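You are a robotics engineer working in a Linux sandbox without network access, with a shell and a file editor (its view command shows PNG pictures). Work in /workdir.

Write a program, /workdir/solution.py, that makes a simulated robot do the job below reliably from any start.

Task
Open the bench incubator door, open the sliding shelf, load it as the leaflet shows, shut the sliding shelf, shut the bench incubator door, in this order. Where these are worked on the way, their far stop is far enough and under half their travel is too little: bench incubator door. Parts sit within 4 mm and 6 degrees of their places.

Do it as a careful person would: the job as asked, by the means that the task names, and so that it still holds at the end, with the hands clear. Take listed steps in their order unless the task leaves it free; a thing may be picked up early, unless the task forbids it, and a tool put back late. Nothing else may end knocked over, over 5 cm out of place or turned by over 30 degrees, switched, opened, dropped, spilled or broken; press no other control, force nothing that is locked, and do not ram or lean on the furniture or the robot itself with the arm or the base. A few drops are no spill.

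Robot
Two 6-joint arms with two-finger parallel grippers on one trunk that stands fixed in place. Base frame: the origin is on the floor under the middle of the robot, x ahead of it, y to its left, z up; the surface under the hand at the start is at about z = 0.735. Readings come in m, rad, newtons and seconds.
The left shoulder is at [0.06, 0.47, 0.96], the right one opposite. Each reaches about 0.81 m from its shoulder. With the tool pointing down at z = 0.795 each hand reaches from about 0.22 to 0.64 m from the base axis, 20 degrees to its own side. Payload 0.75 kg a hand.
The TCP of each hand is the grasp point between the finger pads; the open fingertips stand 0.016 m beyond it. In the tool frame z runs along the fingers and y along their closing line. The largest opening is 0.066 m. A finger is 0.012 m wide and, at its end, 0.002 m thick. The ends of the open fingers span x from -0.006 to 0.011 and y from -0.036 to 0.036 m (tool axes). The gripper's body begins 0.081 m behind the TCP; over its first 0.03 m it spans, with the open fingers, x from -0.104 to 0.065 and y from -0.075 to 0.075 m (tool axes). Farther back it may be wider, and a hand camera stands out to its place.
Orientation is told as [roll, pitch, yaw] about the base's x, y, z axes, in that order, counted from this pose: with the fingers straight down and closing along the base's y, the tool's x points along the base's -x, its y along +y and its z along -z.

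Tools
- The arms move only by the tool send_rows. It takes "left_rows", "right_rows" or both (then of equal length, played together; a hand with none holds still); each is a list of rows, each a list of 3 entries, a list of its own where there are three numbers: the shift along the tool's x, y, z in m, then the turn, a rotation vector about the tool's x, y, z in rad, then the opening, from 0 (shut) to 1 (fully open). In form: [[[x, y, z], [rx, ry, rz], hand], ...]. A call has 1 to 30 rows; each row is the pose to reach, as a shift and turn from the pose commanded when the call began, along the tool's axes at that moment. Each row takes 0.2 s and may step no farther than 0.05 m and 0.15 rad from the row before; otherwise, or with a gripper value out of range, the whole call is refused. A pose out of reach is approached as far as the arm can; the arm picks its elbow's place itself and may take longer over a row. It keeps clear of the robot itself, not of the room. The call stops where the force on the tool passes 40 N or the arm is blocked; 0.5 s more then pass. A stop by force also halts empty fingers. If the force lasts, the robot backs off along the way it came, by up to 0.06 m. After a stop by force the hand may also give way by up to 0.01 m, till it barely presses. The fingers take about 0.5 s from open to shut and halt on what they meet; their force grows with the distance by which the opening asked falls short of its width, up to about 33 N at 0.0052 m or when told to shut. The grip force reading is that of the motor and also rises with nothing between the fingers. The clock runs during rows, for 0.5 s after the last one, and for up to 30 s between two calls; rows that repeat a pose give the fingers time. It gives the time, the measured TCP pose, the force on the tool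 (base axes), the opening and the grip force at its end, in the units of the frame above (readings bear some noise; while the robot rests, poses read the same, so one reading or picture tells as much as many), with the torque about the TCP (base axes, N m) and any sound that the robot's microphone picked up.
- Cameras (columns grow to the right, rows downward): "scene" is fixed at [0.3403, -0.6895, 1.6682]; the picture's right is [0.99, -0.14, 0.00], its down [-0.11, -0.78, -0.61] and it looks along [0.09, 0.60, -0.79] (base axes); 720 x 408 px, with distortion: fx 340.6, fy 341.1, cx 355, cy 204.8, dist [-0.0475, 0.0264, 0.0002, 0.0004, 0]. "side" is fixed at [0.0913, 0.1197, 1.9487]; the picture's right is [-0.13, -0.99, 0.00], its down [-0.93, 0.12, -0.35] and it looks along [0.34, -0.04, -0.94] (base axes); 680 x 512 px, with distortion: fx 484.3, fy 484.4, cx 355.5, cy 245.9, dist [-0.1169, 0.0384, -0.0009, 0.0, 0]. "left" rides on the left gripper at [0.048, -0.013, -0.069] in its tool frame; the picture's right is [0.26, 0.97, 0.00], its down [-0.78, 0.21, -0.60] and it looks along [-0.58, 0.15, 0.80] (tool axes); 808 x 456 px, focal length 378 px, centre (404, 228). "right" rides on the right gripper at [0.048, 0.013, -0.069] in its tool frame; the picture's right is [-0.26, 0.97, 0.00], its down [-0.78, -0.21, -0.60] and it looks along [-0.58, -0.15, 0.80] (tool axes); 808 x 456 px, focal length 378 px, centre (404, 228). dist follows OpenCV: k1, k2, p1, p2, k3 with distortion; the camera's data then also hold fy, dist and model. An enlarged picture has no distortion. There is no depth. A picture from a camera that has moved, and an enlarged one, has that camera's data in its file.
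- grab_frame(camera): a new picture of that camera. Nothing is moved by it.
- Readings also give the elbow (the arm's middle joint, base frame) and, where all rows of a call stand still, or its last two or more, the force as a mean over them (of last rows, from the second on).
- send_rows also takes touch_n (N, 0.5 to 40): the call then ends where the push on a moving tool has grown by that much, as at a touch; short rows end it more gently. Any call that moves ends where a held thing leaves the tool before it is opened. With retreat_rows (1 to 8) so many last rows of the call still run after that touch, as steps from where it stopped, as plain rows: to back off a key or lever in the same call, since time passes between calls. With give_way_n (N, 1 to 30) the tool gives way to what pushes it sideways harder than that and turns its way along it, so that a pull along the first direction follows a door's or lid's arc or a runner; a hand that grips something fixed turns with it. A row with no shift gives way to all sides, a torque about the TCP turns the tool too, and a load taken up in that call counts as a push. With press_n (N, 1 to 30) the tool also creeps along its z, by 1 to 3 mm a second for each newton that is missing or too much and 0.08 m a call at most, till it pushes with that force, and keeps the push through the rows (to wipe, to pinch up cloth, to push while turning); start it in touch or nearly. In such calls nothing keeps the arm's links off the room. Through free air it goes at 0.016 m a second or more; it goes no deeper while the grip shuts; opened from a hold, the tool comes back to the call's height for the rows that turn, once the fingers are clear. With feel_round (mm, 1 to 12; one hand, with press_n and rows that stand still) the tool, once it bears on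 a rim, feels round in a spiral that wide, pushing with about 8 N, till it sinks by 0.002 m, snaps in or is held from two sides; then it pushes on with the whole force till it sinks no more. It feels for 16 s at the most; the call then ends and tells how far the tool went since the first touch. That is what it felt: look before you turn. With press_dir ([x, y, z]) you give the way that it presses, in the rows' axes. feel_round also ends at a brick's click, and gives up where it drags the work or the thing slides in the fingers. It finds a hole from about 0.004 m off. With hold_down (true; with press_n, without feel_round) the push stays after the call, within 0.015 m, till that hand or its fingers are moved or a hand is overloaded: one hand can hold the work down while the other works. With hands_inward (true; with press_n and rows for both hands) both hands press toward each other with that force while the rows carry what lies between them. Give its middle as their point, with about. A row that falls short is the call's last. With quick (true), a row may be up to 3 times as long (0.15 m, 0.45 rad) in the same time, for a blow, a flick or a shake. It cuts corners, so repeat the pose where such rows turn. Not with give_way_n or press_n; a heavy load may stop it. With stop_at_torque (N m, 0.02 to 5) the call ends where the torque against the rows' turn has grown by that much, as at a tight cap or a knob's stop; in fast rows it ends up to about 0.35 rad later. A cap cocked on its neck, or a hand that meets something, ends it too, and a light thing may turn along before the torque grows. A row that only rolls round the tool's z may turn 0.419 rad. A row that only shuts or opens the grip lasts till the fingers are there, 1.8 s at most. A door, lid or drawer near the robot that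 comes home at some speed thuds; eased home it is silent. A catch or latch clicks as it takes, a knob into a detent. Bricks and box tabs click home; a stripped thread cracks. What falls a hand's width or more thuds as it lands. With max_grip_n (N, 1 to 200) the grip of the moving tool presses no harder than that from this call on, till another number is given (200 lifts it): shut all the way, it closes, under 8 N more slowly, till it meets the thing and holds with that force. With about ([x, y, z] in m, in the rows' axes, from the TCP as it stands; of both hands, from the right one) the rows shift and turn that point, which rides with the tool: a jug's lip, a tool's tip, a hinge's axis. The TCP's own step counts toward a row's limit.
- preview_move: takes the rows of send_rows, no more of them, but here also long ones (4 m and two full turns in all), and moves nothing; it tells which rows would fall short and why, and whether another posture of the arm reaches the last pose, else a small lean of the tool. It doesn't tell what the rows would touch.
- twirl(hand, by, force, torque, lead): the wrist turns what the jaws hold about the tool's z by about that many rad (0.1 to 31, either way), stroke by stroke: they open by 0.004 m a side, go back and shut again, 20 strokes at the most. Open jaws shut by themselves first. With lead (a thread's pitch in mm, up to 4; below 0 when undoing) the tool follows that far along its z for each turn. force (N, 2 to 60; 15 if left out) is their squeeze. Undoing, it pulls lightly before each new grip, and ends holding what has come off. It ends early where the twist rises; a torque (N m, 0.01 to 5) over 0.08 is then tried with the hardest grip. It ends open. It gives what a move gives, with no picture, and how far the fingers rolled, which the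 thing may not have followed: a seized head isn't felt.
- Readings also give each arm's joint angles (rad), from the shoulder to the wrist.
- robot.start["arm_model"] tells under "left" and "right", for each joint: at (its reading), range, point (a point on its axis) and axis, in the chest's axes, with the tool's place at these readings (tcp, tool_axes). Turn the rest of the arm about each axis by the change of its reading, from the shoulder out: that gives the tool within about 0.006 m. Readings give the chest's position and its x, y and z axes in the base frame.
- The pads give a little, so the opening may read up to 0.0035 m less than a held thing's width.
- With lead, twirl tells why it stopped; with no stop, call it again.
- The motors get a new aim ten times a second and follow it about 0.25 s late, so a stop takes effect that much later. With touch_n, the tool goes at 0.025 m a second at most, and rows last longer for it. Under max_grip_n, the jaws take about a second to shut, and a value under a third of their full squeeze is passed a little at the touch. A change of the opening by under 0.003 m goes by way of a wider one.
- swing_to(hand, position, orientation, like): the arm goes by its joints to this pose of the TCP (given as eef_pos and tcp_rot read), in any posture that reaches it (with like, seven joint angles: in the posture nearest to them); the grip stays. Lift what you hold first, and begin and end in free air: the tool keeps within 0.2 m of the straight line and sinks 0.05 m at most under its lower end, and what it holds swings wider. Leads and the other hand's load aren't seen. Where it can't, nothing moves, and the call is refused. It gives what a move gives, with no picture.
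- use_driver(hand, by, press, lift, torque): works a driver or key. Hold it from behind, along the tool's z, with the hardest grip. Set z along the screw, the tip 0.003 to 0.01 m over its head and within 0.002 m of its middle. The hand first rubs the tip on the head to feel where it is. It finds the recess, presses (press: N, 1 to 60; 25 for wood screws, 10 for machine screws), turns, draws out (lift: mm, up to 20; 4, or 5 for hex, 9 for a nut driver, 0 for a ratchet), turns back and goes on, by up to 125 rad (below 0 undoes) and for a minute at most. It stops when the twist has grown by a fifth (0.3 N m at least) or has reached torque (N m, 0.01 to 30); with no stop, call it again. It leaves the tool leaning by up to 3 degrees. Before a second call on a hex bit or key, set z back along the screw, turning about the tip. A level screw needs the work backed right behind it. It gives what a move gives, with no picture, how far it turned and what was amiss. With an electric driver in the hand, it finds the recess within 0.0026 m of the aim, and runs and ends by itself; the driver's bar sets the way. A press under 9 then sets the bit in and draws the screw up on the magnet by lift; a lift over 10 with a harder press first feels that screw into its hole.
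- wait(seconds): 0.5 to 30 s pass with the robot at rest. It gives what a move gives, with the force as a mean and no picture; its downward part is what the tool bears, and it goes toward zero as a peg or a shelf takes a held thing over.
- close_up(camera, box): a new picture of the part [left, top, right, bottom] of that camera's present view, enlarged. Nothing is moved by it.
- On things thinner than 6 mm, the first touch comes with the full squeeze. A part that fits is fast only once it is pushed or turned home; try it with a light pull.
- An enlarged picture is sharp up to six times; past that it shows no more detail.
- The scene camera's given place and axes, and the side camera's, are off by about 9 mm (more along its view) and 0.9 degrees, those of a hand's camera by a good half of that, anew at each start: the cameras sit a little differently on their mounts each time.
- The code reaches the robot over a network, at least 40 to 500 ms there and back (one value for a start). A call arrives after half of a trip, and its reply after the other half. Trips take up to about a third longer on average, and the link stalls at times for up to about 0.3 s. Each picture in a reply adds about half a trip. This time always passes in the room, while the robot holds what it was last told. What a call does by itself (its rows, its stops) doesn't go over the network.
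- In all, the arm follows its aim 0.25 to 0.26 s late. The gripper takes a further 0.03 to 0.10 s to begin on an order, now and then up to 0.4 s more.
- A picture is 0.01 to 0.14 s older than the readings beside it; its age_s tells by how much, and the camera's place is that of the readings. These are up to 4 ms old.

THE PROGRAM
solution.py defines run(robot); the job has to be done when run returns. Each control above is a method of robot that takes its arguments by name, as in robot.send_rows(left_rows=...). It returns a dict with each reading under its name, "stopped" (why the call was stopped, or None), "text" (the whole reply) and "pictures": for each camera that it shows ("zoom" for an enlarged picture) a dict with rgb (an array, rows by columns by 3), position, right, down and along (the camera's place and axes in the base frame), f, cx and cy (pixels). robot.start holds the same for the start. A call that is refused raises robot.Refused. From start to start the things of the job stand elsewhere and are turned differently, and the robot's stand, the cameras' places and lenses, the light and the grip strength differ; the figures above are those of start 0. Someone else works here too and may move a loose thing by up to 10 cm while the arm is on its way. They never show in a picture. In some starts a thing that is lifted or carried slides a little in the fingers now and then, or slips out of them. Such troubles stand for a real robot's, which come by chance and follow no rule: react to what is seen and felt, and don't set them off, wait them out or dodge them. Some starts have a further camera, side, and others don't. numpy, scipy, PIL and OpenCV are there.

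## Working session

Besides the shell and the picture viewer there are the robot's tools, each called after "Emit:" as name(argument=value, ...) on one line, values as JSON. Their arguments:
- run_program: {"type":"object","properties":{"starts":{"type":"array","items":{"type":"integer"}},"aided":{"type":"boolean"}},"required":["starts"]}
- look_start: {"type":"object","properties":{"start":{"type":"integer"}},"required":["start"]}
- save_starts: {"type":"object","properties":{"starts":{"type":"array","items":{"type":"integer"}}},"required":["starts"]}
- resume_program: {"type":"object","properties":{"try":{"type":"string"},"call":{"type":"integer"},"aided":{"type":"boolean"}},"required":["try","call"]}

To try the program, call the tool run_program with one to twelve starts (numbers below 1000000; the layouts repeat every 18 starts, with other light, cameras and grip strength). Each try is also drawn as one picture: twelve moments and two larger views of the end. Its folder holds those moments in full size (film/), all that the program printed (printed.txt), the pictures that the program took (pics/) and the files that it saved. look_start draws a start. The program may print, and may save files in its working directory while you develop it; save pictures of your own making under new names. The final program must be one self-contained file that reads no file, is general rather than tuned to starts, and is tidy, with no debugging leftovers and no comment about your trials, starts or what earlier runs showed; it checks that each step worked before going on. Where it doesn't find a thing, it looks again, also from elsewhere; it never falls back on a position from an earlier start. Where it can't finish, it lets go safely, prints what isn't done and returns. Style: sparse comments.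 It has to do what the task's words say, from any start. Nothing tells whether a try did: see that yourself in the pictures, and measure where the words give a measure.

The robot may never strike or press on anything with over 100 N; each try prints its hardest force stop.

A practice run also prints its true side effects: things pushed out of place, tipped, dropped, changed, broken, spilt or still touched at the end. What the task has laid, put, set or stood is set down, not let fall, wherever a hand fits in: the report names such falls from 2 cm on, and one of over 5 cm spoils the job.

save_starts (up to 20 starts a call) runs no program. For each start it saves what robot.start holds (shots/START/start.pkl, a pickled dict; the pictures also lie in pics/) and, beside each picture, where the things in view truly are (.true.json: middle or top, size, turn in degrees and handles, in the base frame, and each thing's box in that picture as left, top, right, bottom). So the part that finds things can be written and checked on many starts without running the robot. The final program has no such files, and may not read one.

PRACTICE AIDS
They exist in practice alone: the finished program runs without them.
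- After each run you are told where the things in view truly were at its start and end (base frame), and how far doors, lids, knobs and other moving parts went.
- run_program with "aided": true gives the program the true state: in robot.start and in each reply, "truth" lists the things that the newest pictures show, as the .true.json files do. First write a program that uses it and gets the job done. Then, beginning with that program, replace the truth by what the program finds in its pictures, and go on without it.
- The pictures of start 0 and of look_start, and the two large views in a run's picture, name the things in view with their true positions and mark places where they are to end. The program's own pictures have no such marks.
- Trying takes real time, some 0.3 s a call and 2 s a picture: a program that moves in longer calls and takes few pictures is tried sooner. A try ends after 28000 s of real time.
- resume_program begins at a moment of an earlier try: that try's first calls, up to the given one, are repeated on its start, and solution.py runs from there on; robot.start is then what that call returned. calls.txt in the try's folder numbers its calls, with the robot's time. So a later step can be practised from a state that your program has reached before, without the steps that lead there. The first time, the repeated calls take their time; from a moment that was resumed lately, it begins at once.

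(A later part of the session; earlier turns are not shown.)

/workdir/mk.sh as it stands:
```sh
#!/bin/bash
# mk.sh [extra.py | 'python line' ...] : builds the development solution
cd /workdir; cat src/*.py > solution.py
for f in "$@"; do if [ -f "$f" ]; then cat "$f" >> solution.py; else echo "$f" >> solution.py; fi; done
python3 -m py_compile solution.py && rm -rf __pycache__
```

View /workdir/v/a301.png

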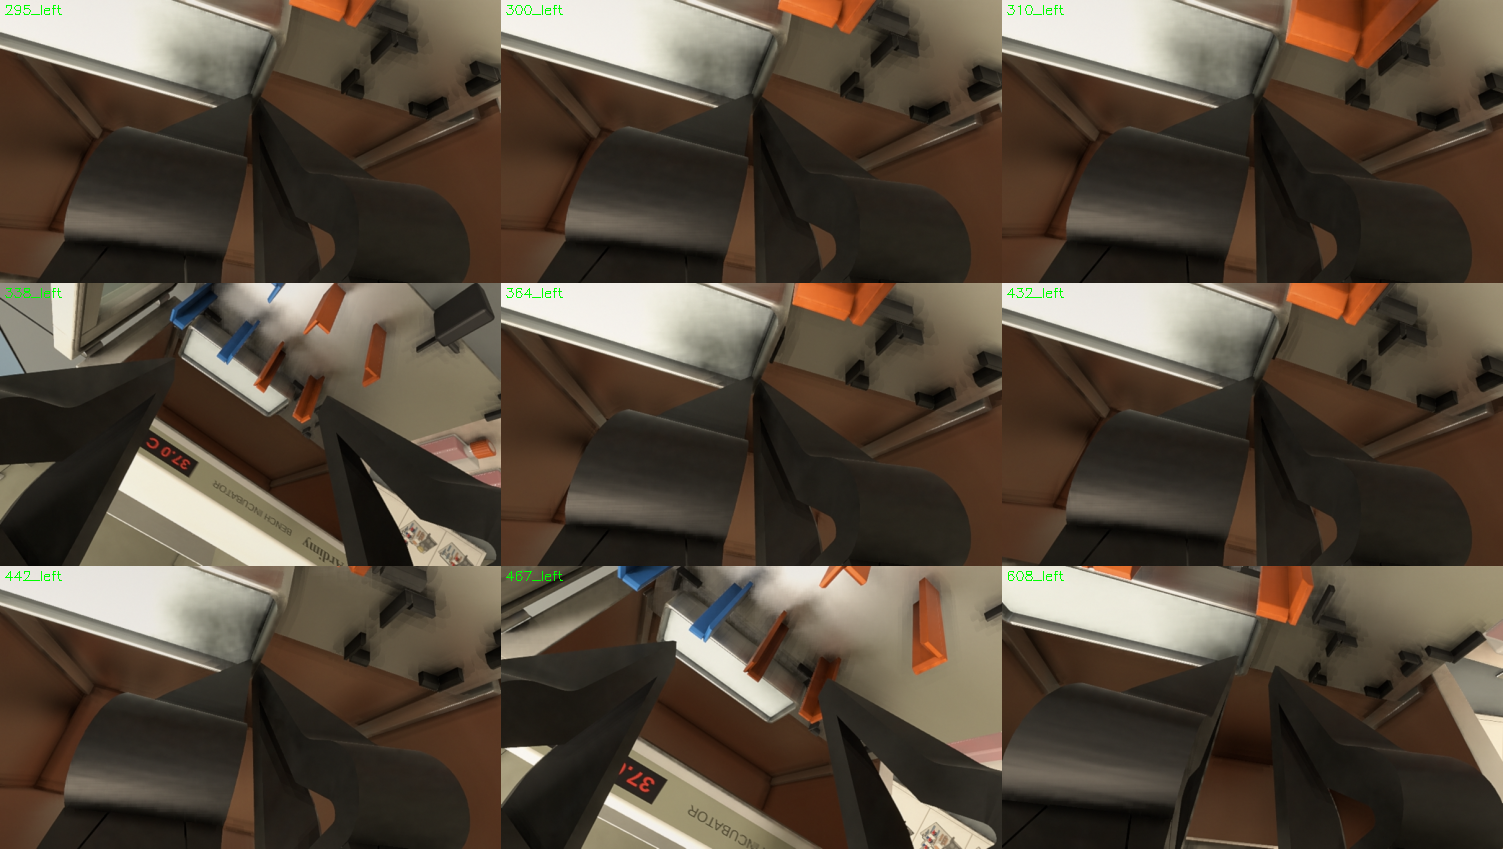

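View /workdir/v/a305.png

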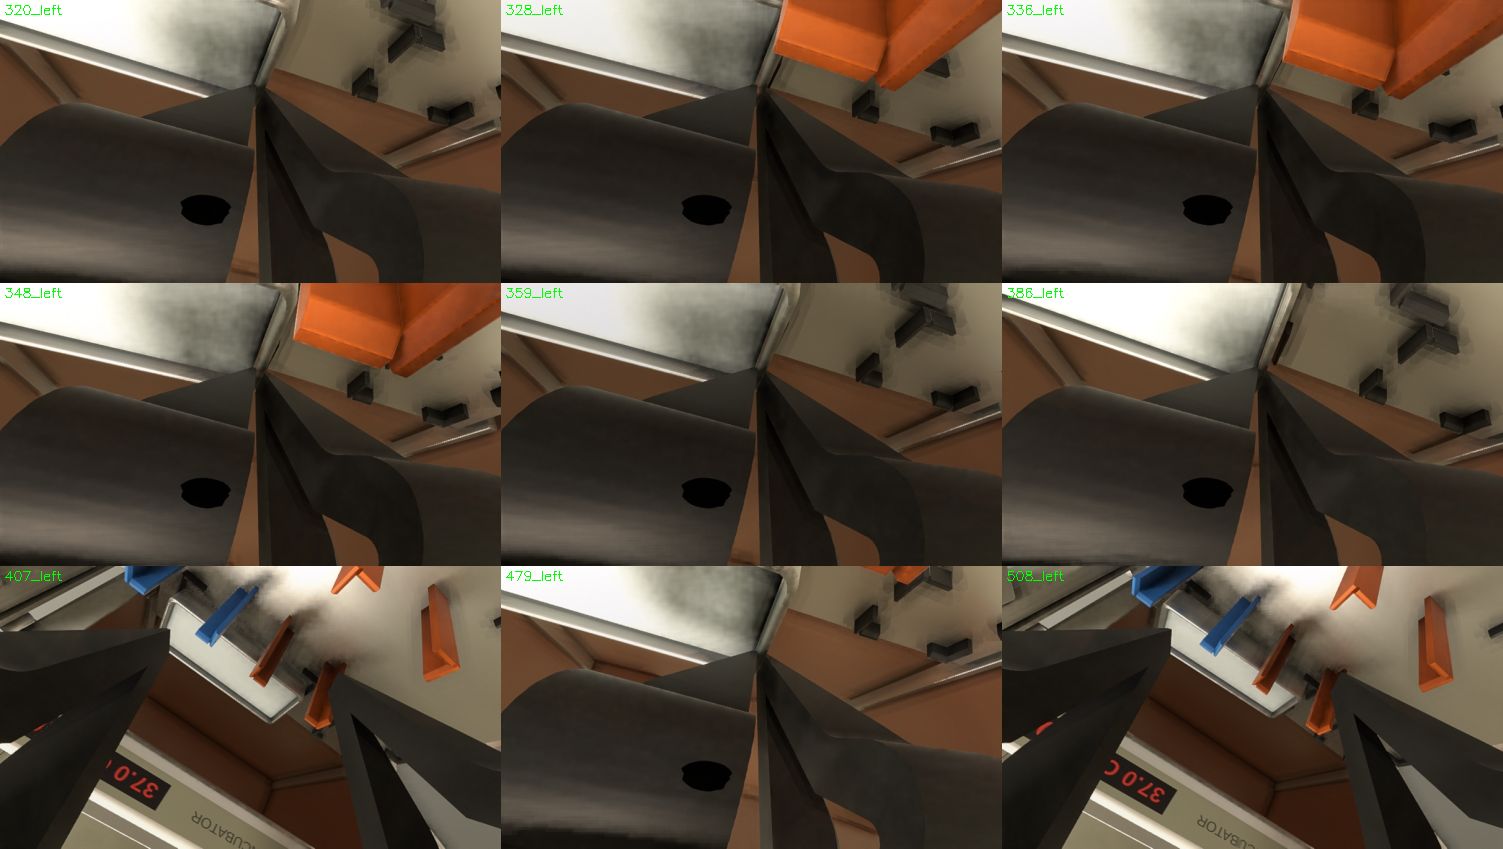

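```bash
cd /workdir && for r in runs/0{24,26,29,33}_start*; do b=$(basename $r); echo -n "$b: "; ./lg $b | sed -n '/loading part 1 /,/loading part 2 /p' | grep 'highest\|RETRY\|CHECK' | sed 's/^\[[0-9]*\]//; s/CHECK.*err/CHK/; s/highest//; s/ \([0-9-]*\.[0-9]\)[0-9]*/ \1/g; s/False//' | cut -c1-50 | tr -d '\n' | cut -c1-330; echo; done; ./mk.sh 'LAST_STEP = 6'
```

```text
024_start1: 
024_start10: 
024_start11: 
024_start12: 
024_start13: 
024_start14: 
024_start2: 
024_start3: 
024_start6: 
024_start8: 
026_start20: 
026_start22: 
026_start24: 
026_start26: 
026_start33: 
026_start34: 
026_start35: 
026_start36: 
026_start41: 
026_start43: 
029_start202:   [-1.9 0.5 1.] 1.1  [-0.4 -0.1 1.] 1.1 CHK [0.7 0.1 1.8] 2.8 

029_start203:   [-1.6 -0.8 0.4] 1.6 CHK [0.7 1. -0.] 0.8 

029_start204:   [-0. 0.3 0.7] 0.7 CHK [0.6 0.3 1.2] 2.3 

029_start205:   [-0.7 0. 0.3] 1.2 CHK [0.2 0.6 1.2] 2.2 

029_start206:  !!!! RETRY the left arm was stopped: stopped in r !!!! RETRY the carrier is not where it was

029_start207:   [-1. 1.1 -0.2] 1.8 CHK [0.6 0.7 0.9] 1.6 

029_start210:   [-0.7 0.8 -0.8] 1.6 CHK [1.3 1.8 1.7] 2.7 

029_start211:   [-0.4 1.2 -0.9] 0.6 CHK [0.6 0.3 0.8] 1.5 

029_start212:   [-0.9 1.2 0.3] 0.5 CHK [1.5 1.9 1.6] 2.5 

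029_start213:   [-0.7 -1.2 2.5] 0.7  [-0.3 -1.3 0.5] 0.6 CHK [0.3 1.9 -0.] 1.3 

029_start214:   [-0.8 0.5 -1.2] 0.7 CHK [0.5 0.8 1.3] 2.2 

029_start215:   [-0.1 0.4 0.2] 1.6  [0.4 -0.6 0.2] 1.7 CHK [-0.7 0.3 1.6] 2.4 

033_start216:   [-0.9 0.9 -0.3] 1.0 CHK [1.2 0.3 1.3] 2.2 

033_start217:   [0.4 -0.6 6.7] 1.0  [0.3 -0.5 5.8] 2.1  [0.5 0.5 6.3] 3.5 !!!! RETRY the hand has no room to set the pan do !!!! RETRY the left arm was stopped: stopped in r  [-0. 0.4 1.3] 0.0 CHK [0.3 0.4 0.3] 0.4 

033_start218:   [-0.1 1.3 -0.8] 4.0  [0.4 1.8 -2.1] 6.5  [-0.4 1.3 -0.7] 0.7 CHK [0.5 1. 1.2] 1.5 

033_start219:  !!!! RETRY the pan has moved  [-2.5 -0.9 0.4] 1.1 CHK [1. 0.6 0.4] 1.4 

033_start220:   [-1.2 0.8 -1.2] 1.9 CHK [1.4 1.3 0.8] 1.0 

033_start221:   [-1.1 0.5 -0.4] 2.1  [-0.5 -0.4 -0.6] 1.5 CHK [0.8 1.5 1.] 1.8 

033_start222:  !!!! RETRY the pan has moved  [-0.2 -0.3 6.5] 2.9  [0.9 -0.4 6.1] 2.5  [0.1 -0.4 1.5] 0.9  [3.7 -1.6 1.3] 0.3 CHK [0.8 0.9 1.6] 2.9 

033_start223:   [-0.4 1. -1.2] 1.6 CHK [1.4 0.4 1.] 1.5 

033_start224:   [-0.6 0.2 1.8] 0.3  [0.2 -0.1 1.4] 0.0 CHK [1.1 0.7 1.5] 2.6 

033_start225:   [-1.3 -0.7 0.] 1.1 CHK [0.4 0.5 0.7] 1.0 

033_start226:   [-0.8 1.1 -0.4] 1.2 CHK [1.6 0.8 0.5] 1.6 

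033_start227:   [-0.2 1.2 -0.8] 2.3  [1. 0. -0.4] 2.0 CHK [0. -0.2 1.3] 1.9 
```

Emit:
run_program(starts=[301,305,306,310], aided=true)

```text
start 301: the program ran to its end; ended at 1159 s after 395 calls; force stops 0; side effects: none; picture: runs/038_start301/film.png
truly, at the start (base frame, m): bench incubator door middle [0.498, 0.061, 0.871], turned to 0.0 degrees (shut 0.0, open 150.0); sliding shelf middle [0.628, 0.047, 0.824], slid to 0.0 (shut 0.0, open 0.235); orange-capped flask middle [0.32, 0.452, 0.772], turned -86.0 degrees; blue-capped flask middle [0.322, 0.369, 0.772], turned -95.0 degrees; orange-capped flask middle [0.32, 0.279, 0.772], turned 116.0 degrees; blue-capped flask middle [0.441, 0.446, 0.772], turned -94.0 degrees; blue-capped flask middle [0.443, 0.371, 0.772], turned -84.0 degrees; orange-capped flask middle [0.451, 0.285, 0.772], turned -90.0 degrees; dish carrier middle [0.349, 0.145, 0.752], turned -174.0 degrees; small culture dish middle [0.433, -0.029, 0.741], turned 11.0 degrees; small culture dish middle [0.29, -0.37, 0.741], turned -44.0 degrees; small culture dish middle [0.434, -0.229, 0.741], turned 31.0 degrees; small culture dish middle [0.466, 0.044, 0.741], turned 8.0 degrees; wick pan middle [0.595, -0.354, 0.747], turned -71.0 degrees; temperature logger middle [0.511, -0.157, 0.745], turned -151.0 degrees
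truly, at the end (base frame, m): bench incubator door middle [0.498, 0.061, 0.871], turned to 0.0 degrees (shut 0.0, open 150.0); sliding shelf middle [0.628, 0.047, 0.824], slid to 0.0 (shut 0.0, open 0.235); orange-capped flask middle [0.32, 0.452, 0.772], turned -86.0 degrees; blue-capped flask middle [0.322, 0.369, 0.772], turned -95.0 degrees; orange-capped flask middle [0.32, 0.279, 0.772], turned 116.0 degrees; blue-capped flask middle [0.442, 0.447, 0.772], turned -95.0 degrees; blue-capped flask middle [0.443, 0.37, 0.772], turned -83.0 degrees; orange-capped flask middle [0.451, 0.285, 0.772], turned -90.0 degrees; dish carrier middle [0.393, 0.576, 0.752], turned -90.0 degrees; small culture dish middle [0.433, -0.029, 0.741], turned 11.0 degrees; small culture dish middle [0.29, -0.37, 0.741], turned -44.0 degrees; small culture dish middle [0.434, -0.229, 0.741], turned 31.0 degrees; small culture dish middle [0.403, 0.421, 0.777], turned 148.0 degrees; wick pan middle [0.595, -0.354, 0.747], turned -71.0 degrees; temperature logger middle [0.511, -0.157, 0.745], turned -151.0 degrees; light switch rocker middle [0.45, 0.695, 1.193], turned to 7.0 degrees (shut -7.0, open 7.0)
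truly, parts that move: bench incubator door turns from 0 (shut) to 150 (open) degrees: 0 at the start, 0 to 0 on the way, 0 at the end; sliding shelf slides from 0 (shut) to 235 (open) mm: 0 at the start, 0 to 0 on the way, 0 at the end; light switch rocker turns from -7 (shut) to 7 (open) degrees: 7 at the start, 7 to 7 on the way, 7 at the end
Stopped while making room for the door: the dish cannot be found. Not done: making room for the door, opening the door, making room for the shelf, opening the shelf, loading part 1 (pan)

start 305: the program ran to its end; ended at 596 s after 293 calls; force stops 0; side effects: bi door is still touched; picture: runs/038_start305/film.png
truly, at the start (base frame, m): bench incubator door middle [0.498, 0.061, 0.871], turned to 0.0 degrees (shut 0.0, open 150.0); sliding shelf middle [0.628, 0.047, 0.824], slid to 0.0 (shut 0.0, open 0.235); orange-capped flask middle [0.338, 0.448, 0.772], turned -90.0 degrees; blue-capped flask middle [0.31, 0.367, 0.772], turned 94.0 degrees; orange-capped flask middle [0.323, 0.285, 0.772], turned -88.0 degrees; blue-capped flask middle [0.451, 0.456, 0.772], turned -92.0 degrees; blue-capped flask middle [0.451, 0.375, 0.772], turned -93.0 degrees; orange-capped flask middle [0.442, 0.304, 0.772], turned -86.0 degrees; dish carrier middle [0.414, -0.124, 0.752], turned -111.0 degrees; small culture dish middle [0.36, 0.1, 0.741], turned 8.0 degrees; small culture dish middle [0.516, -0.258, 0.741], turned -76.0 degrees; small culture dish middle [0.441, -0.247, 0.741], turned -126.0 degrees; small culture dish middle [0.353, 0.014, 0.741], turned -44.0 degrees; wick pan middle [0.468, 0.029, 0.747], turned 124.0 degrees; temperature logger middle [0.394, -0.323, 0.745], turned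 8.0 degrees
truly, at the end (base frame, m): bench incubator door middle [0.326, -0.095, 0.871], turned to 79.6 degrees (shut 0.0, open 150.0); sliding shelf middle [0.433, 0.047, 0.824], slid to 0.1946 (shut 0.0, open 0.235); deck of the sliding shelf top [0.437, 0.05, 0.823], turned -90.0 degrees; orange-capped flask middle [0.338, 0.448, 0.772], turned -90.0 degrees; blue-capped flask middle [0.31, 0.367, 0.772], turned 94.0 degrees; orange-capped flask middle [0.323, 0.285, 0.772], turned -88.0 degrees; blue-capped flask middle [0.451, 0.456, 0.772], turned -92.0 degrees; blue-capped flask middle [0.451, 0.375, 0.772], turned -93.0 degrees; orange-capped flask middle [0.442, 0.304, 0.772], turned -86.0 degrees; dish carrier middle [0.339, -0.226, 0.752], turned 90.0 degrees; small culture dish middle [0.339, 0.55, 0.741], turned 157.0 degrees; small culture dish middle [0.516, -0.258, 0.741], turned -76.0 degrees; small culture dish middle [0.441, -0.247, 0.741], turned -126.0 degrees; small culture dish middle [0.483, 0.576, 0.741], turned -13.0 degrees; wick pan middle [0.497, -0.001, 0.835], turned 90.0 degrees; temperature logger middle [0.394, -0.323, 0.745], turned 8.0 degrees
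truly, parts that move: bench incubator door turns from 0 (shut) to 150 (open) degrees: 0 at the start, 0 to 79.6 on the way, 79.6 at the end; sliding shelf slides from 0 (shut) to 235 (open) mm: 0 at the start, 0 to 195.3 on the way, 194.6 at the end; light switch rocker turns from -7 (shut) to 7 (open) degrees: 7 at the start, 7 to 7 on the way, 7 at the end

start 306: the program ran to its end; ended at 603 s after 285 calls; force stops 0; side effects: bi door is still touched; picture: runs/038_start306/film.png
truly, at the start (base frame, m): bench incubator door middle [0.498, 0.061, 0.871], turned to 0.0 degrees (shut 0.0, open 150.0); sliding shelf middle [0.628, 0.047, 0.824], slid to 0.0 (shut 0.0, open 0.235); orange-capped flask middle [0.324, 0.454, 0.772], turned -87.0 degrees; blue-capped flask middle [0.328, 0.37, 0.772], turned -99.0 degrees; orange-capped flask middle [0.32, 0.289, 0.772], turned -87.0 degrees; blue-capped flask middle [0.456, 0.45, 0.772], turned -93.0 degrees; blue-capped flask middle [0.45, 0.358, 0.772], turned -83.0 degrees; orange-capped flask middle [0.451, 0.285, 0.772], turned -90.0 degrees; dish carrier middle [0.42, 0.028, 0.752], turned -25.0 degrees; small culture dish middle [0.272, -0.085, 0.741], turned 65.0 degrees; small culture dish middle [0.379, -0.364, 0.741], turned 80.0 degrees; small culture dish middle [0.301, 0.07, 0.741], turned 87.0 degrees; small culture dish middle [0.276, -0.324, 0.741], turned 25.0 degrees; wick pan middle [0.494, -0.254, 0.747], turned -172.0 degrees; temperature logger middle [0.423, -0.456, 0.745], turned -116.0 degrees
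truly, at the end (base frame, m): bench incubator door middle [0.326, -0.096, 0.871], turned to 79.8 degrees (shut 0.0, open 150.0); sliding shelf middle [0.43, 0.047, 0.824], slid to 0.1977 (shut 0.0, open 0.235); deck of the sliding shelf top [0.434, 0.05, 0.823], turned -90.0 degrees; orange-capped flask middle [0.324, 0.454, 0.772], turned -87.0 degrees; blue-capped flask middle [0.328, 0.37, 0.772], turned -99.0 degrees; orange-capped flask middle [0.32, 0.289, 0.772], turned -87.0 degrees; blue-capped flask middle [0.456, 0.45, 0.772], turned -93.0 degrees; blue-capped flask middle [0.45, 0.358, 0.772], turned -83.0 degrees; orange-capped flask middle [0.451, 0.285, 0.772], turned -90.0 degrees; dish carrier middle [0.412, 0.579, 0.752], turned 90.0 degrees; small culture dish middle [0.314, 0.627, 0.741], turned -55.0 degrees; small culture dish middle [0.379, -0.364, 0.741], turned 80.0 degrees; small culture dish middle [0.311, 0.55, 0.741], turned -144.0 degrees; small culture dish middle [0.276, -0.324, 0.741], turned 25.0 degrees; wick pan middle [0.495, -0.002, 0.835], turned -90.0 degrees; temperature logger middle [0.423, -0.456, 0.745], turned -116.0 degrees
truly, parts that move: bench incubator door turns from 0 (shut) to 150 (open) degrees: 0 at the start, 0 to 79.8 on the way, 79.8 at the end; sliding shelf slides from 0 (shut) to 235 (open) mm: 0 at the start, 0 to 198.6 on the way, 197.7 at the end; light switch rocker turns from -7 (shut) to 7 (open) degrees: 7 at the start, 7 to 7 on the way, 7 at the end

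start 310: the program ran to its end; ended at 562 s after 244 calls; force stops 0; side effects: bi door is still touched; picture: runs/038_start310/film.png
truly, at the start (base frame, m): bench incubator door middle [0.498, 0.061, 0.871], turned to 0.0 degrees (shut 0.0, open 150.0); sliding shelf middle [0.628, 0.047, 0.824], slid to 0.0 (shut 0.0, open 0.235); orange-capped flask middle [0.328, 0.451, 0.772], turned -90.0 degrees; blue-capped flask middle [0.324, 0.371, 0.772], turned -94.0 degrees; orange-capped flask middle [0.324, 0.285, 0.772], turned -88.0 degrees; blue-capped flask middle [0.452, 0.455, 0.772], turned -92.0 degrees; blue-capped flask middle [0.45, 0.372, 0.772], turned 99.0 degrees; orange-capped flask middle [0.449, 0.295, 0.772], turned -93.0 degrees; dish carrier middle [0.505, -0.228, 0.752], turned 42.0 degrees; small culture dish middle [0.352, -0.025, 0.741], turned -68.0 degrees; small culture dish middle [0.411, -0.348, 0.741], turned -27.0 degrees; small culture dish middle [0.288, -0.282, 0.741], turned -40.0 degrees; small culture dish middle [0.486, -0.395, 0.741], turned 15.0 degrees; wick pan middle [0.383, 0.086, 0.747], turned -58.0 degrees; temperature logger middle [0.329, -0.396, 0.745], turned -68.0 degrees
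truly, at the end (base frame, m): bench incubator door middle [0.326, -0.095, 0.871], turned to 79.7 degrees (shut 0.0, open 150.0); sliding shelf middle [0.432, 0.047, 0.824], slid to 0.1962 (shut 0.0, open 0.235); deck of the sliding shelf top [0.436, 0.05, 0.823], turned -90.0 degrees; orange-capped flask middle [0.328, 0.451, 0.772], turned -90.0 degrees; blue-capped flask middle [0.324, 0.371, 0.772], turned -94.0 degrees; orange-capped flask middle [0.324, 0.285, 0.772], turned -88.0 degrees; blue-capped flask middle [0.452, 0.455, 0.772], turned -92.0 degrees; blue-capped flask middle [0.45, 0.372, 0.772], turned 99.0 degrees; orange-capped flask middle [0.449, 0.295, 0.772], turned -93.0 degrees; dish carrier middle [0.505, -0.228, 0.752], turned 42.0 degrees; small culture dish middle [0.311, 0.552, 0.741], turned -143.0 degrees; small culture dish middle [0.411, -0.348, 0.741], turned -27.0 degrees; small culture dish middle [0.288, -0.282, 0.741], turned -40.0 degrees; small culture dish middle [0.486, -0.395, 0.741], turned 15.0 degrees; wick pan middle [0.496, -0.002, 0.835], turned 90.0 degrees; temperature logger middle [0.329, -0.396, 0.745], turned -68.0 degrees
truly, parts that move: bench incubator door turns from 0 (shut) to 150 (open) degrees: 0 at the start, 0 to 79.7 on the way, 79.7 at the end; sliding shelf slides from 0 (shut) to 235 (open) mm: 0 at the start, 0 to 196.9 on the way, 196.2 at the end
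```

```bash
cd /workdir && for s in 305 306 310; do echo == $s; ./lg 038_start$s | sed -n '/MOVE pan left 0/,$p' | cut -c1-150; done
```

```text
== 305
[239] MOVE pan left 0 (2.4, 64, 24, 0.52, 1, 1.6, 0.0) [415.5 136.3] None
[243] fit pan 1 0.93 108 [1.2 -2.3 2.1 4.6 -4.6 0.7] off [-1.5, 0.0, 0.6] 0.2deg tilt0
[245] fit pan 1 0.81 24 [-0.1 0.2 -0. -1.6 0.1 -1.1] off [-1.6, 0.3, 0.4] 0.2deg tilt0
[245] fit pan 2 0.9 133 [-0. 0.1 0.1 -5.1 3.1 -1.2] off [-1.5, 0.2, 0.5] 0.2deg tilt0
[246] reach [2.2 1.6 1.6]
[247] reach [2.2 1.3 1.5]
[248] reach [2.1 1.2 1.5]
[250] gripped pan 0.0023 0.0024
[252] load pan 0.8 41 [1.4 -0.1 -1.4 -60.1 -2.6 2.5] 0.0026 [-1.1, 0.5, 0.4] 0.1deg tilt4
[253] reach [-0.4 1.2 -3.8]
[254] reach [-0.2 1.1 -1.6]
[255] load pan 0.81 41 [0. 0. -0. -4.4 1.3 1.4] 0.0026 [-1.1, 0.9, -0.3] 0.2deg tilt1
[256] reach [1.1 0.3 1.2]
[257] load pan 0.79 41 [-0. 0. -0. -2.6 -1.4 1.3] 0.0026 [-0.7, 1.1, -0.1] 0.3deg tilt1
[258] reach [-0.2 -1.2 0.8]
[259] load pan 0.77 41 [0. -0. 0. -2.4 -0.8 1.2] 0.0026 [-1.4, 1.3, -0.4] 0.7deg tilt1
[260] reach [0.1 -1.3 1.1]
[261] load pan 0.79 41 [0. -0. 0. -2.2 1.2 0.7] 0.0026 [-0.2, 0.7, -1.1] 0.1deg tilt1
[262] reach [1.2 0.9 1.3]
[263] load pan 0.8 41 [0. -0. 0. -0.9 0.3 0.5] 0.0026 [0.1, 1.4, -0.4] 0.0deg tilt1
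[263] aim [-0.1 -2.3 0.8 0.2] [0. 14.2 0. -7.1 -7.4 -5.5]
[264] aim [-0.7 -0.4 -0.1 0.2] [0. 14. 0. -5.8 0.8 -1.1]
[265] aim [0.4 -0.1 0.2 0.] [0. 14. 0. 2. -1.4 -1.9]
[267] load pan 0.8 39 [0.1 -0. 0.1 16.6 1.4 3.1] 0.0026 [0.7, 1.2, -0.9] 0.3deg tilt2
[267] highest [-0.3 0.1 2.7] 2.3
[268] reach [-0.8 -0.4 0.1]
[269] load pan 0.8 41 [0. 0. -0.1 -12.7 0.4 -1.6] 0.0026 [-0.4, 0.9, -0.2] 0.6deg tilt1
[269] aim [2.3 -1.3 1.4 0.5] [0. 11.5 0. 7.1 -7.4 -17.4]
[270] aim [0.6 0.1 0.2 0.2] [0. 12.7 0. 2.5 0.3 -5.5]
[271] aim [-0. 0.4 -0.2 0.2] [0. 11. 0. 0.1 2.5 -2.6]
[272] aim [-0.4 0.2 -0.2 -0.1] [0. 11.6 0. -1.3 1. 3.5]
[274] load pan 0.78 41 [0.1 -0. 0.2 13.2 0.9 1.2] 0.0026 [0.7, 0.8, -1.4] 0.3deg tilt1
[274] highest [0.8 -0.3 4.8] 1.884
[275] reach [0.7 -1.2 -0.7]
[276] load pan 0.78 41 [0. 0. -0.1 -11.2 0.1 -0.8] 0.0026 [-0.2, 1.3, -0.5] 0.0deg tilt1
[276] aim [0.3 0.1 0.1 0.1] [0. 8.9 0. 1.4 0.1 -3.]
[277] aim [-1.2 0.3 -0.6 -0.1] [0. 11. 0. -5.1 3.5 5.6]
[278] aim [0.4 -0.5 0.3 0.1] [0. 11.7 0. -0. -2. -4.2]
[279] aim [0.7 1. -0.1 0.2] [0. 12.4 0. 5.1 3.4 -5.5]
[280] aim [-1.2 -0.2 -0.4 -0.1] [0. 12.3 0. -6.3 1.2 6.1]
[281] aim [0.3 -0.4 0.3 0.2] [0. 12.5 0. -0.1 -1.4 -4.6]
[283] load pan 0.79 39 [0.1 -0. 0.1 18.3 3.6 6.6] 0.0024 [-0.6, 0.8, -0.8] 0.5deg tilt0
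[283] highest [-0.5 1. -1.8] 2.4818
[292] shelf 2 0.42 788 [0.5 -0. -0.9] [-0.6 1.1 -0.9] [79.6, 0.1946]
[292] check 0.74 216 [0. -0.8 0.3 -35.9 16. -6.8]
[292] CHECK [-0.0, 0.4, 0.7] 0.2deg tilt0 seat [0.9, -0.3, 0.0] 0.2deg tilt0 err [0.7 0.9 0.7] 1.6334 False
[293] ==== STEP 6 END t 595.9 cpu 79
[293] cpu 79.2913 MB 242
== 306
[249] MOVE pan left 0 (2.4, 64, 24, 0.52, 1, 1.6, 0.0) [419.1 136.2] None
[253] fit pan 1 0.82 108 [1.1 -2.2 1.8 3.7 9.5 -1.5] off [-1.4, 1.5, 0.6] 0.3deg tilt0
[255] fit pan 1 0.88 40 [-0.3 0.4 -0.4 0.8 -0.1 -1.1] off [-1.7, 1.9, 0.1] 0.2deg tilt0
[255] fit pan 2 0.73 148 [0.3 0.4 -0.9 0.1 -0.5 -0.2] off [-1.0, 1.9, -0.4] 0.3deg tilt0
[256] reach [1. 0.3 1.9]
[257] reach [1.3 0.2 1.8]
[258] reach [1.3 0.3 1.7]
[260] gripped pan 0.0025 0.0024
[262] load pan 0.85 53 [0. 0. -0.2 -64.9 6.9 9.] 0.0025 [-2.5, 1.0, 0.7] 0.4deg tilt4
[263] reach [-0.2 0.9 -1.9]
[264] load pan 0.85 53 [-0. 0. -0. -4.7 1.1 1.9] 0.0024 [-2.8, 1.4, 1.1] -0.5deg tilt1
[265] reach [-0. 0.9 -1.6]
[266] load pan 0.85 53 [0. -0. -0. -3.7 -0.2 1.4] 0.0024 [-2.4, 0.8, 0.5] 0.2deg tilt1
[267] reach [-2.1 -0.8 -1.7]
[268] load pan 0.83 53 [-0. 0. -0. -2.6 0.1 0.1] 0.0024 [-2.6, 1.7, 0.8] -0.2deg tilt1
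[269] reach [-2.4 0.3 -3.3]
[270] reach [-1.9 -1.5 -1.1]
[271] load pan 0.83 54 [-0. 0. 0. -3.8 1.4 0.8] 0.0024 [-1.9, 1.3, -0.1] -0.3deg tilt1
[272] reach [1.2 0. -0.3]
[273] load pan 0.84 54 [0. -0. 0. -0.8 0.6 0.5] 0.0024 [-1.4, 2.2, -0.2] 0.1deg tilt1
[273] aim [-0.2 -1.2 0.4 0.] [0. 10.6 0. -4.4 -3.8 -0.1]
[274] aim [-0.2 -0.1 -0. 0.1] [0. 11.2 0. -1.7 0.8 -2.1]
[276] load pan 0.84 52 [0.1 -0. 0.1 8.7 1.3 1.7] 0.0024 [-1.9, 1.8, 0.2] 0.2deg tilt0
[276] highest [-0.4 -0. -0.4] 1.198
[284] shelf 2 0.45 770 [0.7 -0. -0.7] [-1.8 2.4 -0.7] [79.8, 0.1977]
[284] check 0.71 208 [0. -0.7 -0.2 -3.2 -0.1 1.1]
[284] CHECK [-1.2, 1.6, 0.6] 0.0deg tilt0 seat [-1.6, 1.8, -0.0] 0.1deg tilt0 err [-0.2 -0.4 0.6] 1.0581 False
[285] ==== STEP 6 END t 603.4 cpu 67
[285] cpu 67.493 MB 246
== 310
[201] MOVE pan left 0 (2.4, 64, 24, 0.52, 1, 1.6, 0.0) [424.2 138.7] None
[205] fit pan 1 0.92 104 [1.1 -1.5 2. 3.7 -2.2 -1.2] off [-0.1, -0.9, 0.9] -0.1deg tilt0
[207] fit pan 1 0.82 27 [-0.2 0.1 -0.3 -1.5 0.2 -0.2] off [-0.4, -0.8, 0.0] -0.2deg tilt0
[207] fit pan 2 0.77 131 [0.1 0.1 -0.4 -5.8 7.2 -0.4] off [0.1, -0.7, -0.1] -0.2deg tilt0
[208] reach [0.8 -0.1 1.9]
[209] reach [1.7 -0.1 1.6]
[210] reach [1.8 0. 1.6]
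[212] gripped pan 0.0022 0.0024
[214] load pan 0.73 45 [0.2 0. -0.5 -46.3 -9.3 -18.] 0.0024 [-2.2, -1.1, 1.5] -1.6deg tilt4
[215] reach [-0.4 1.4 -3.]
[216] reach [-0.8 0.8 -1.7]
[217] load pan 0.75 46 [-0.2 0. -0.1 -8.7 4.2 4.6] 0.0024 [-1.5, -0.9, 1.6] -1.8deg tilt2
[218] reach [-0.2 -0.1 0.2]
[219] load pan 0.84 46 [-0.1 -0. -0. -20.5 6.3 24.9] 0.0024 [0.0, -1.3, -0.1] -0.5deg tilt2
[220] reach [0. -1. 2.]
[221] load pan 0.78 45 [0. -0. 0. -3.1 0.7 1.1] 0.0024 [-0.4, -1.1, -0.5] 0.2deg tilt1
[222] reach [-0.5 -0.3 1.6]
[223] load pan 0.82 46 [0.1 -0. 0.1 -1.8 -0.4 0.4] 0.0024 [-0.3, -1.0, -0.4] 0.0deg tilt1
[224] reach [-1. -1. 1.2]
[225] load pan 0.81 46 [-0. 0. -0. -1.3 0.4 0.7] 0.0024 [-0.2, -0.2, -0.5] -0.2deg tilt1
[225] aim [2.5 -0.5 1.2 0.2] [0. 14.3 0. 11.5 -6.7 -11.7]
[226] aim [0.9 -0.3 0.5 0.3] [0. 12.5 0. 2.1 -1.6 -9.]
[227] aim [-0.1 0.8 -0.4 0.3] [0. 13.5 0. 0. 4.8 -4.]
[228] aim [0.8 0.8 0.1 0.1] [0. 14.4 0. 6.2 1.2 -3.3]
[229] aim [-0.9 -0.5 -0.2 0.] [0. 15.2 0. -6.3 0.4 1.5]
[230] aim [0.6 -0.4 0.4 0.] [0. 15.4 0. 2.2 -2.6 -3.]
[231] aim [-1. 0.1 -0.5 -0.1] [0. 16.1 0. -5. 2.3 4.8]
[232] aim [-0.2 0.2 -0.2 -0.1] [0. 16. 0. -0.4 0.8 2.4]
[234] load pan 0.83 46 [0.5 0. -0.4 7.8 13.2 4.4] 0.0028 [-0.5, -0.6, -0.1] 0.4deg tilt2
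[234] highest [-1. -0.2 0.8] 0.8156
[243] shelf 2 0.45 778 [0.5 -0. -0.1] [-0.7 0.2 -0.1] [79.7, 0.1962]
[243] check 0.84 216 [0.8 -1. -0.1 -9.2 6.9 -6.1]
[243] CHECK [0.1, -0.4, 0.5] -0.1deg tilt0 seat [0.1, -0.4, 0.0] 0.0deg tilt0 err [-0. -0. 0.5] 1.3866 False
[244] ==== STEP 6 END t 561.8 cpu 61
[244] cpu 61.1072 MB 241
```

```bash
cd /workdir && ./lg 038_start301 | grep -v ' reach\| aim' | cut -c1-220 | sed -n '/MOVE dish/,$p' | head -30; cat src/f_find.py src/b_solid.py
```

```text
[105] MOVE dish left 52 (38.5, 0, 11, 0.45, 0, 0.0, 0.0) [472.6 44.2] (([295., 550.]), 0.0)
[110] fit dish 1 0.78 100 [0.5 0.2 -1.1 0. 0. -0.] off [0.0, -0.9, -1.0] 0.0deg tilt0
[112] fit dish 1 0.57 96 [-0.1 -0.1 -1. -0. 0. 0.] off [-0.1, -1.0, -1.0] 0.0deg tilt0
[112] fit dish 2 0.69 196 [-0. -0.1 -1.2 0. -0. -0.] off [-0.0, -1.0, -1.2] 0.0deg tilt0
[114] gripped dish 0.0371 0.0385
[116] load dish 0.35 86 [-0.5 -0.1 -0.6 -0. -1.7 -0.] 0.0371 [-0.1, -1.4, -1.6] 0.0deg tilt1
[120] REPLY ['stopped in row 14 (left hand): the held thing left the tool; the commanded pose is now the measured one']
[120] !!!! RETRY the left arm was stopped: stopped in row 14 (left hand): the held thing left the tool; the commanded pose is now the measured one
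[135] SEEK dish [435.6 432.6] 4 []
[144] SEEK dish [480. 400.] 4 []
[152] SEEK dish [300. 400.] 4 []
[162] SEEK dish [480. 580.] 4 []
[170] SEEK dish [300. 580.] 4 []
[183] SEEK dish [480. 220.] 4 []
[192] SEEK dish [300. 220.] 4 []
[201] SEEK dish [480. 40.] 4 []
[209] SEEK dish [300. 40.] 4 []
[219] SEEK dish [480. -140.] 4 []
[227] SEEK dish [300. -140.] 4 []
[235] SEEK dish [480. -320.] 4 []
[244] SEEK dish [300. -320.] 4 []
[252] SEEK dish [480. -500.] 4 []
[260] SEEK dish [300. -500.] 4 []
[271] SEEK dish [435.6 432.6] 4 []
[280] SEEK dish [480. 400.] 4 []
[288] SEEK dish [300. 400.] 4 []
[297] SEEK dish [480. 580.] 4 []
[305] SEEK dish [300. 580.] 4 []
[314] SEEK dish [480. 220.] 4 []
[322] SEEK dish [300. 220.] 4 []


# ---------------------------------------------------------------- finding things

CELL = 0.002
GOOD_FIT, POOR_FIT, SURE = 0.33, 0.2, 20
AREA = np.array([(0.18, -0.7), (0.76, 0.72)])
FLOORS = TABLE + np.array([0, TRAY_HEIGHT, 0.092, 0.114, 0.144])


def likeness(shot, tint):
    """How much of a tint each pixel has, against the picture's own grey."""
    rgb = cv2.blur(shot.rgb, (3, 3)).astype(np.float32) + 20
    return np.log(rgb) @ np.float32(tint) * 2.5


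def slopes(shots, tint, low, size, height, blockers):
    """A map, at one height, of how the likeness to a tint changes, averaged over the pictures."""
    total, views = np.zeros((2, *size), np.float32), np.full(size, 0.15, np.float32)
    for shot in shots:
        first, last = (np.clip((shot.eye[:2] + reach - low) / CELL, 0, size).astype(int) for reach in (-0.3, 0.3))
        if min(last - first) < 8:
            continue
        window = np.s_[first[0]:last[0], first[1]:last[1]]
        points = np.dstack([*(np.mgrid[window] * CELL + low[:, None, None]), np.full(last - first, height)])
        coarse = points[2::4, 2::4]
        seen = shot.shows(coarse.reshape(-1, 3), blockers).reshape(coarse.shape[:2]).astype(np.float32)
        seen = cv2.resize(seen, points.shape[1::-1]) > 0.99
        weight = seen * unit(shot.eye - points)[..., 2] ** 2
        pixels = shot.project(points).astype(np.float32)
        level = cv2.remap(likeness(shot, tint), pixels[..., 0], pixels[..., 1], cv2.INTER_LINEAR)
        slope = np.array(np.gradient(cv2.GaussianBlur(level, (0, 0), 0.8)))
        total[(..., *window)] += weight * slope / (np.hypot(*slope) + 0.15)
        views[window] += weight
    return total / views


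def spot(kind, shots, floor, blockers, area=AREA, most=3):
    """Fits of the likeliest things of a kind that stand at the height of floor."""
    size = ((area[1] - area[0]) / CELL).astype(int)
    field = slopes(shots, kind.tint, area[0], size, floor + kind.mark_at[2], blockers)
    yaws, scores = np.arange(1 if kind.round else 30) * np.pi / 30, []
    for yaw in yaws:
        shape = np.zeros((91, 91), np.uint8)
        corners = kind.mark @ about(2, yaw)[:2, :2].T / (1000 * CELL) + 45
        cv2.fillPoly(shape, [np.round(corners[:, ::-1] * 16).astype(np.int32)], 255, cv2.LINE_AA, 4)
        pattern = np.array(np.gradient(shape.astype(np.float32)))
        pattern /= np.hypot(*pattern).sum()
        scores.append(sum(cv2.filter2D(field[k], -1, pattern[k], borderType=cv2.BORDER_CONSTANT) for k in (0, 1)))
    best, fits = np.max(scores, 0), []
    for _ in range(most):
        i, j = np.unravel_index(best.argmax(), size)
        if best[i, j] < 0.12:
            break
        place = flat(*(area[0] + CELL * np.array([i, j])), floor, yaws[np.argmax([score[i, j] for score in scores])])
        spread = [0.005, 0.005, 0.005, 0, 0, 0 if kind.round else 0.12]
        fit = max((Fit(kind.edges, place @ flat(yaw=yaw) @ flat(-kind.mark_at[0]), shots, spread, blockers)
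                   for yaw in (0, np.pi)), key=lambda fit: fit.support * fit.count)
        fit.score = best[i, j]  # DEV
        fits.append(fit)
        cv2.circle(best, (int(j), int(i)), 15, 0, -1)
    return fits


def sightings(kind, shots, blockers, area):
    """Fits of a thing that may have come down on anything, and in any of its lies."""
    for floor, lie in itertools.product(FLOORS, kind.lies):
        for fit in spot(kind.lying(lie), shots, floor, blockers, area):
            fit.frame = fit.frame @ lie
            doubtful = lie[2, 2] > 0.5 and 0.1 < fit.support < GOOD_FIT
            yield kind.fit_leaning(fit.frame, shots, blockers) if doubtful else fit


def find_cabinet(shots):
    """The incubator's frame, by way of its two red displays."""
    digits = [np.zeros((0, 3))]
    for shot in shots:
        red, green, blue = cv2.split(shot.rgb.astype(np.float32))
        lit = (red > 90) & (red > 2.5 * np.maximum(green, blue)) & (cv2.blur(green, (9, 9)) < 60)
        digits.append(shot.on_level(np.argwhere(lit)[:, ::-1], TABLE + 0.224))
    digits = np.concatenate(digits)[:, :2]
    digits = digits[((digits > AREA[0]) & (digits < AREA[1])).all(1)]
    if len(digits) < 30:
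        return None
    some = digits[::1 + len(digits) // 500]
    crowd = (np.abs(some[:, None] - some) < [0.02, 0.065]).all(2)
    x, y = np.percentile(some[crowd[crowd.sum(1).argmax()]], [10, 90], axis=0).mean(0)
    fit = best_fit(Fit(CABINET_EDGES, flat(x, y + 0.094 + shift, TABLE), shots, [0.015, 0.015, 0.006, 0, 0, 0.06])
                   for shift in (-0.02, 0, 0.02))
    dbg('cabinet', len(digits), x, y + 0.094, fit.support, fit.count, fit.frame[:3, 3] * 1e3, np.degrees(yaw_of(fit.frame)))  # DEV
    return fit.frame if fit.support > 0.3 else None


# ---------------------------------------------------------------- solids

CORNERS = np.array(list(itertools.product((-1, 1), repeat=3)), float)[:, ::-1]


def block(x, y, z, frame=np.eye(4)):
    """The eight corners of a box, from its limits in mm."""
    limits = np.array([x, y, z]) / 1000
    return carry(frame, limits.mean(1) + CORNERS * np.ptp(limits, axis=1) / 2)[None]


def loft(*sections):
    """Solids between rectangles (z, x from, x to, y from, y to) in mm."""
    rings = [[(x, y, z) for y in (y0, y1) for x in (x0, x1)] for z, x0, x1, y0, y1 in sections]
    return np.array([a + b for a, b in zip(rings, rings[1:])]) / 1000


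def join(*solids):
    return np.concatenate([np.zeros((0, 8, 3)), *solids])


FINGER = loft((16.4, -1.7, 8.5, 0, 2), (-52, -23, 30, 0, 25), (-75, -17, 24, 0, 25))
PALM = join(loft((-75, -20, 19, -75, 75), (-97.5, -27, 19, -75, 75)),
            loft((-97, -38, 14, -15, 15), (-133, -42, 18, -18, 18)),
            loft((-92, -106, -80, -21, 21), (-137, -106, -30, -21, 21)),
            loft((-68, 44, 62, -25, -3), (-91, 19, 65, -26, 0)))
WRIST_LINK = join(block((-15, 14), (-27, 27), (-12, 62)), block((-36, 12), (-17, 17), (10, 67)))
FOREARM = loft((15, -18, 18, -24, 24), (-70, -22, 22, -27, 27), (-330, -40, 40, -40, 40))


def fingers(gap):
    one = FINGER + [0, gap / 2, 0]
    return join(one, one * [1, -1, 1])


def arm_solids(arm, q, gap, load=join()):
    """The solids of hand, load and forearm for each row of q."""
    tool, points, axes = arm.frames(q)
    groups = [(tool, join(fingers(gap), PALM * [1, arm.side, 1], load))]
    for along, solid in ((axes[:, 5], WRIST_LINK), (axes[:, 3], FOREARM)):
        groups.append((pose(np.stack([np.cross(axes[:, 4], along), axes[:, 4], along], -1), points[:, 5]), solid))
    return np.concatenate([solids @ np.swapaxes(frames[:, None, :3, :3], -1, -2) + frames[:, None, None, :3, 3]
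                           for frames, solids in groups], 1)


def box_axes(boxes):
    edges = boxes[:, [1, 2, 4]] - boxes[:, :1]
    return boxes.mean(1), unit(edges), norm(edges) / 2


def clearance(solids, boxes, enough=0.02):
    """For each group of convex solids, its separation from the nearest box (below zero: overlap)."""
    result = np.full(len(solids), enough)
    low, high = solids.min(2), solids.max(2)
    close = np.ones(solids.shape[:2] + (len(boxes),), bool)
    for axis in range(3):
        close &= low[..., axis, None] < boxes[..., axis].max(1) + enough
        close &= high[..., axis, None] > boxes[..., axis].min(1) - enough
    middles, axes, halves = box_axes(boxes)
    pairs = np.argwhere(close)
    for first in range(0, len(pairs), 3000):
        group, part, box = pairs[first:first + 3000].T
        local = (solids[group, part] - middles[box, None]) @ np.swapaxes(axes[box], 1, 2)
        square = (np.maximum(local.min(1), -local.max(1)) - halves[box]).max(1)
        near = square < enough
        local, half = local[near], halves[box[near]]
        edges = local[:, [1, 2, 4, 5, 6, 7]] - local[:, [0, 0, 0, 1, 2, 3]]
        faces = np.cross(edges[:, [0, 0, 0, 1, 1]], edges[:, [1, 2, 5, 2, 5]])
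        ways = unit(np.concatenate([faces, np.cross(edges[:, :, None], np.eye(3)).reshape(-1, 18, 3) + 1e-8], 1))
        spans = local @ np.swapaxes(ways, 1, 2)
        apart = np.maximum(spans.min(1), -spans.max(1)) - (np.abs(ways) @ half[:, :, None])[..., 0]
        np.minimum.at(result, group[near], np.maximum(square[near], apart.max(1, initial=-1)))
    return result


def hidden(eye, points, boxes):
    """Which points have a box between them and the eye."""
    middles, axes, halves = box_axes(boxes)
    start = np.einsum("bij,bj->bi", axes, eye - middles)[:, None]
    rays = (points - eye) @ np.swapaxes(axes, 1, 2) + 1e-12
    reach = np.abs((halves[:, None] - 0.0003) / rays)
    enter, leave = (-start / rays - reach).max(2), (-start / rays + reach).min(2)
    return ((enter < leave) & (enter > 0) & (leave < 1)).any(0)
```

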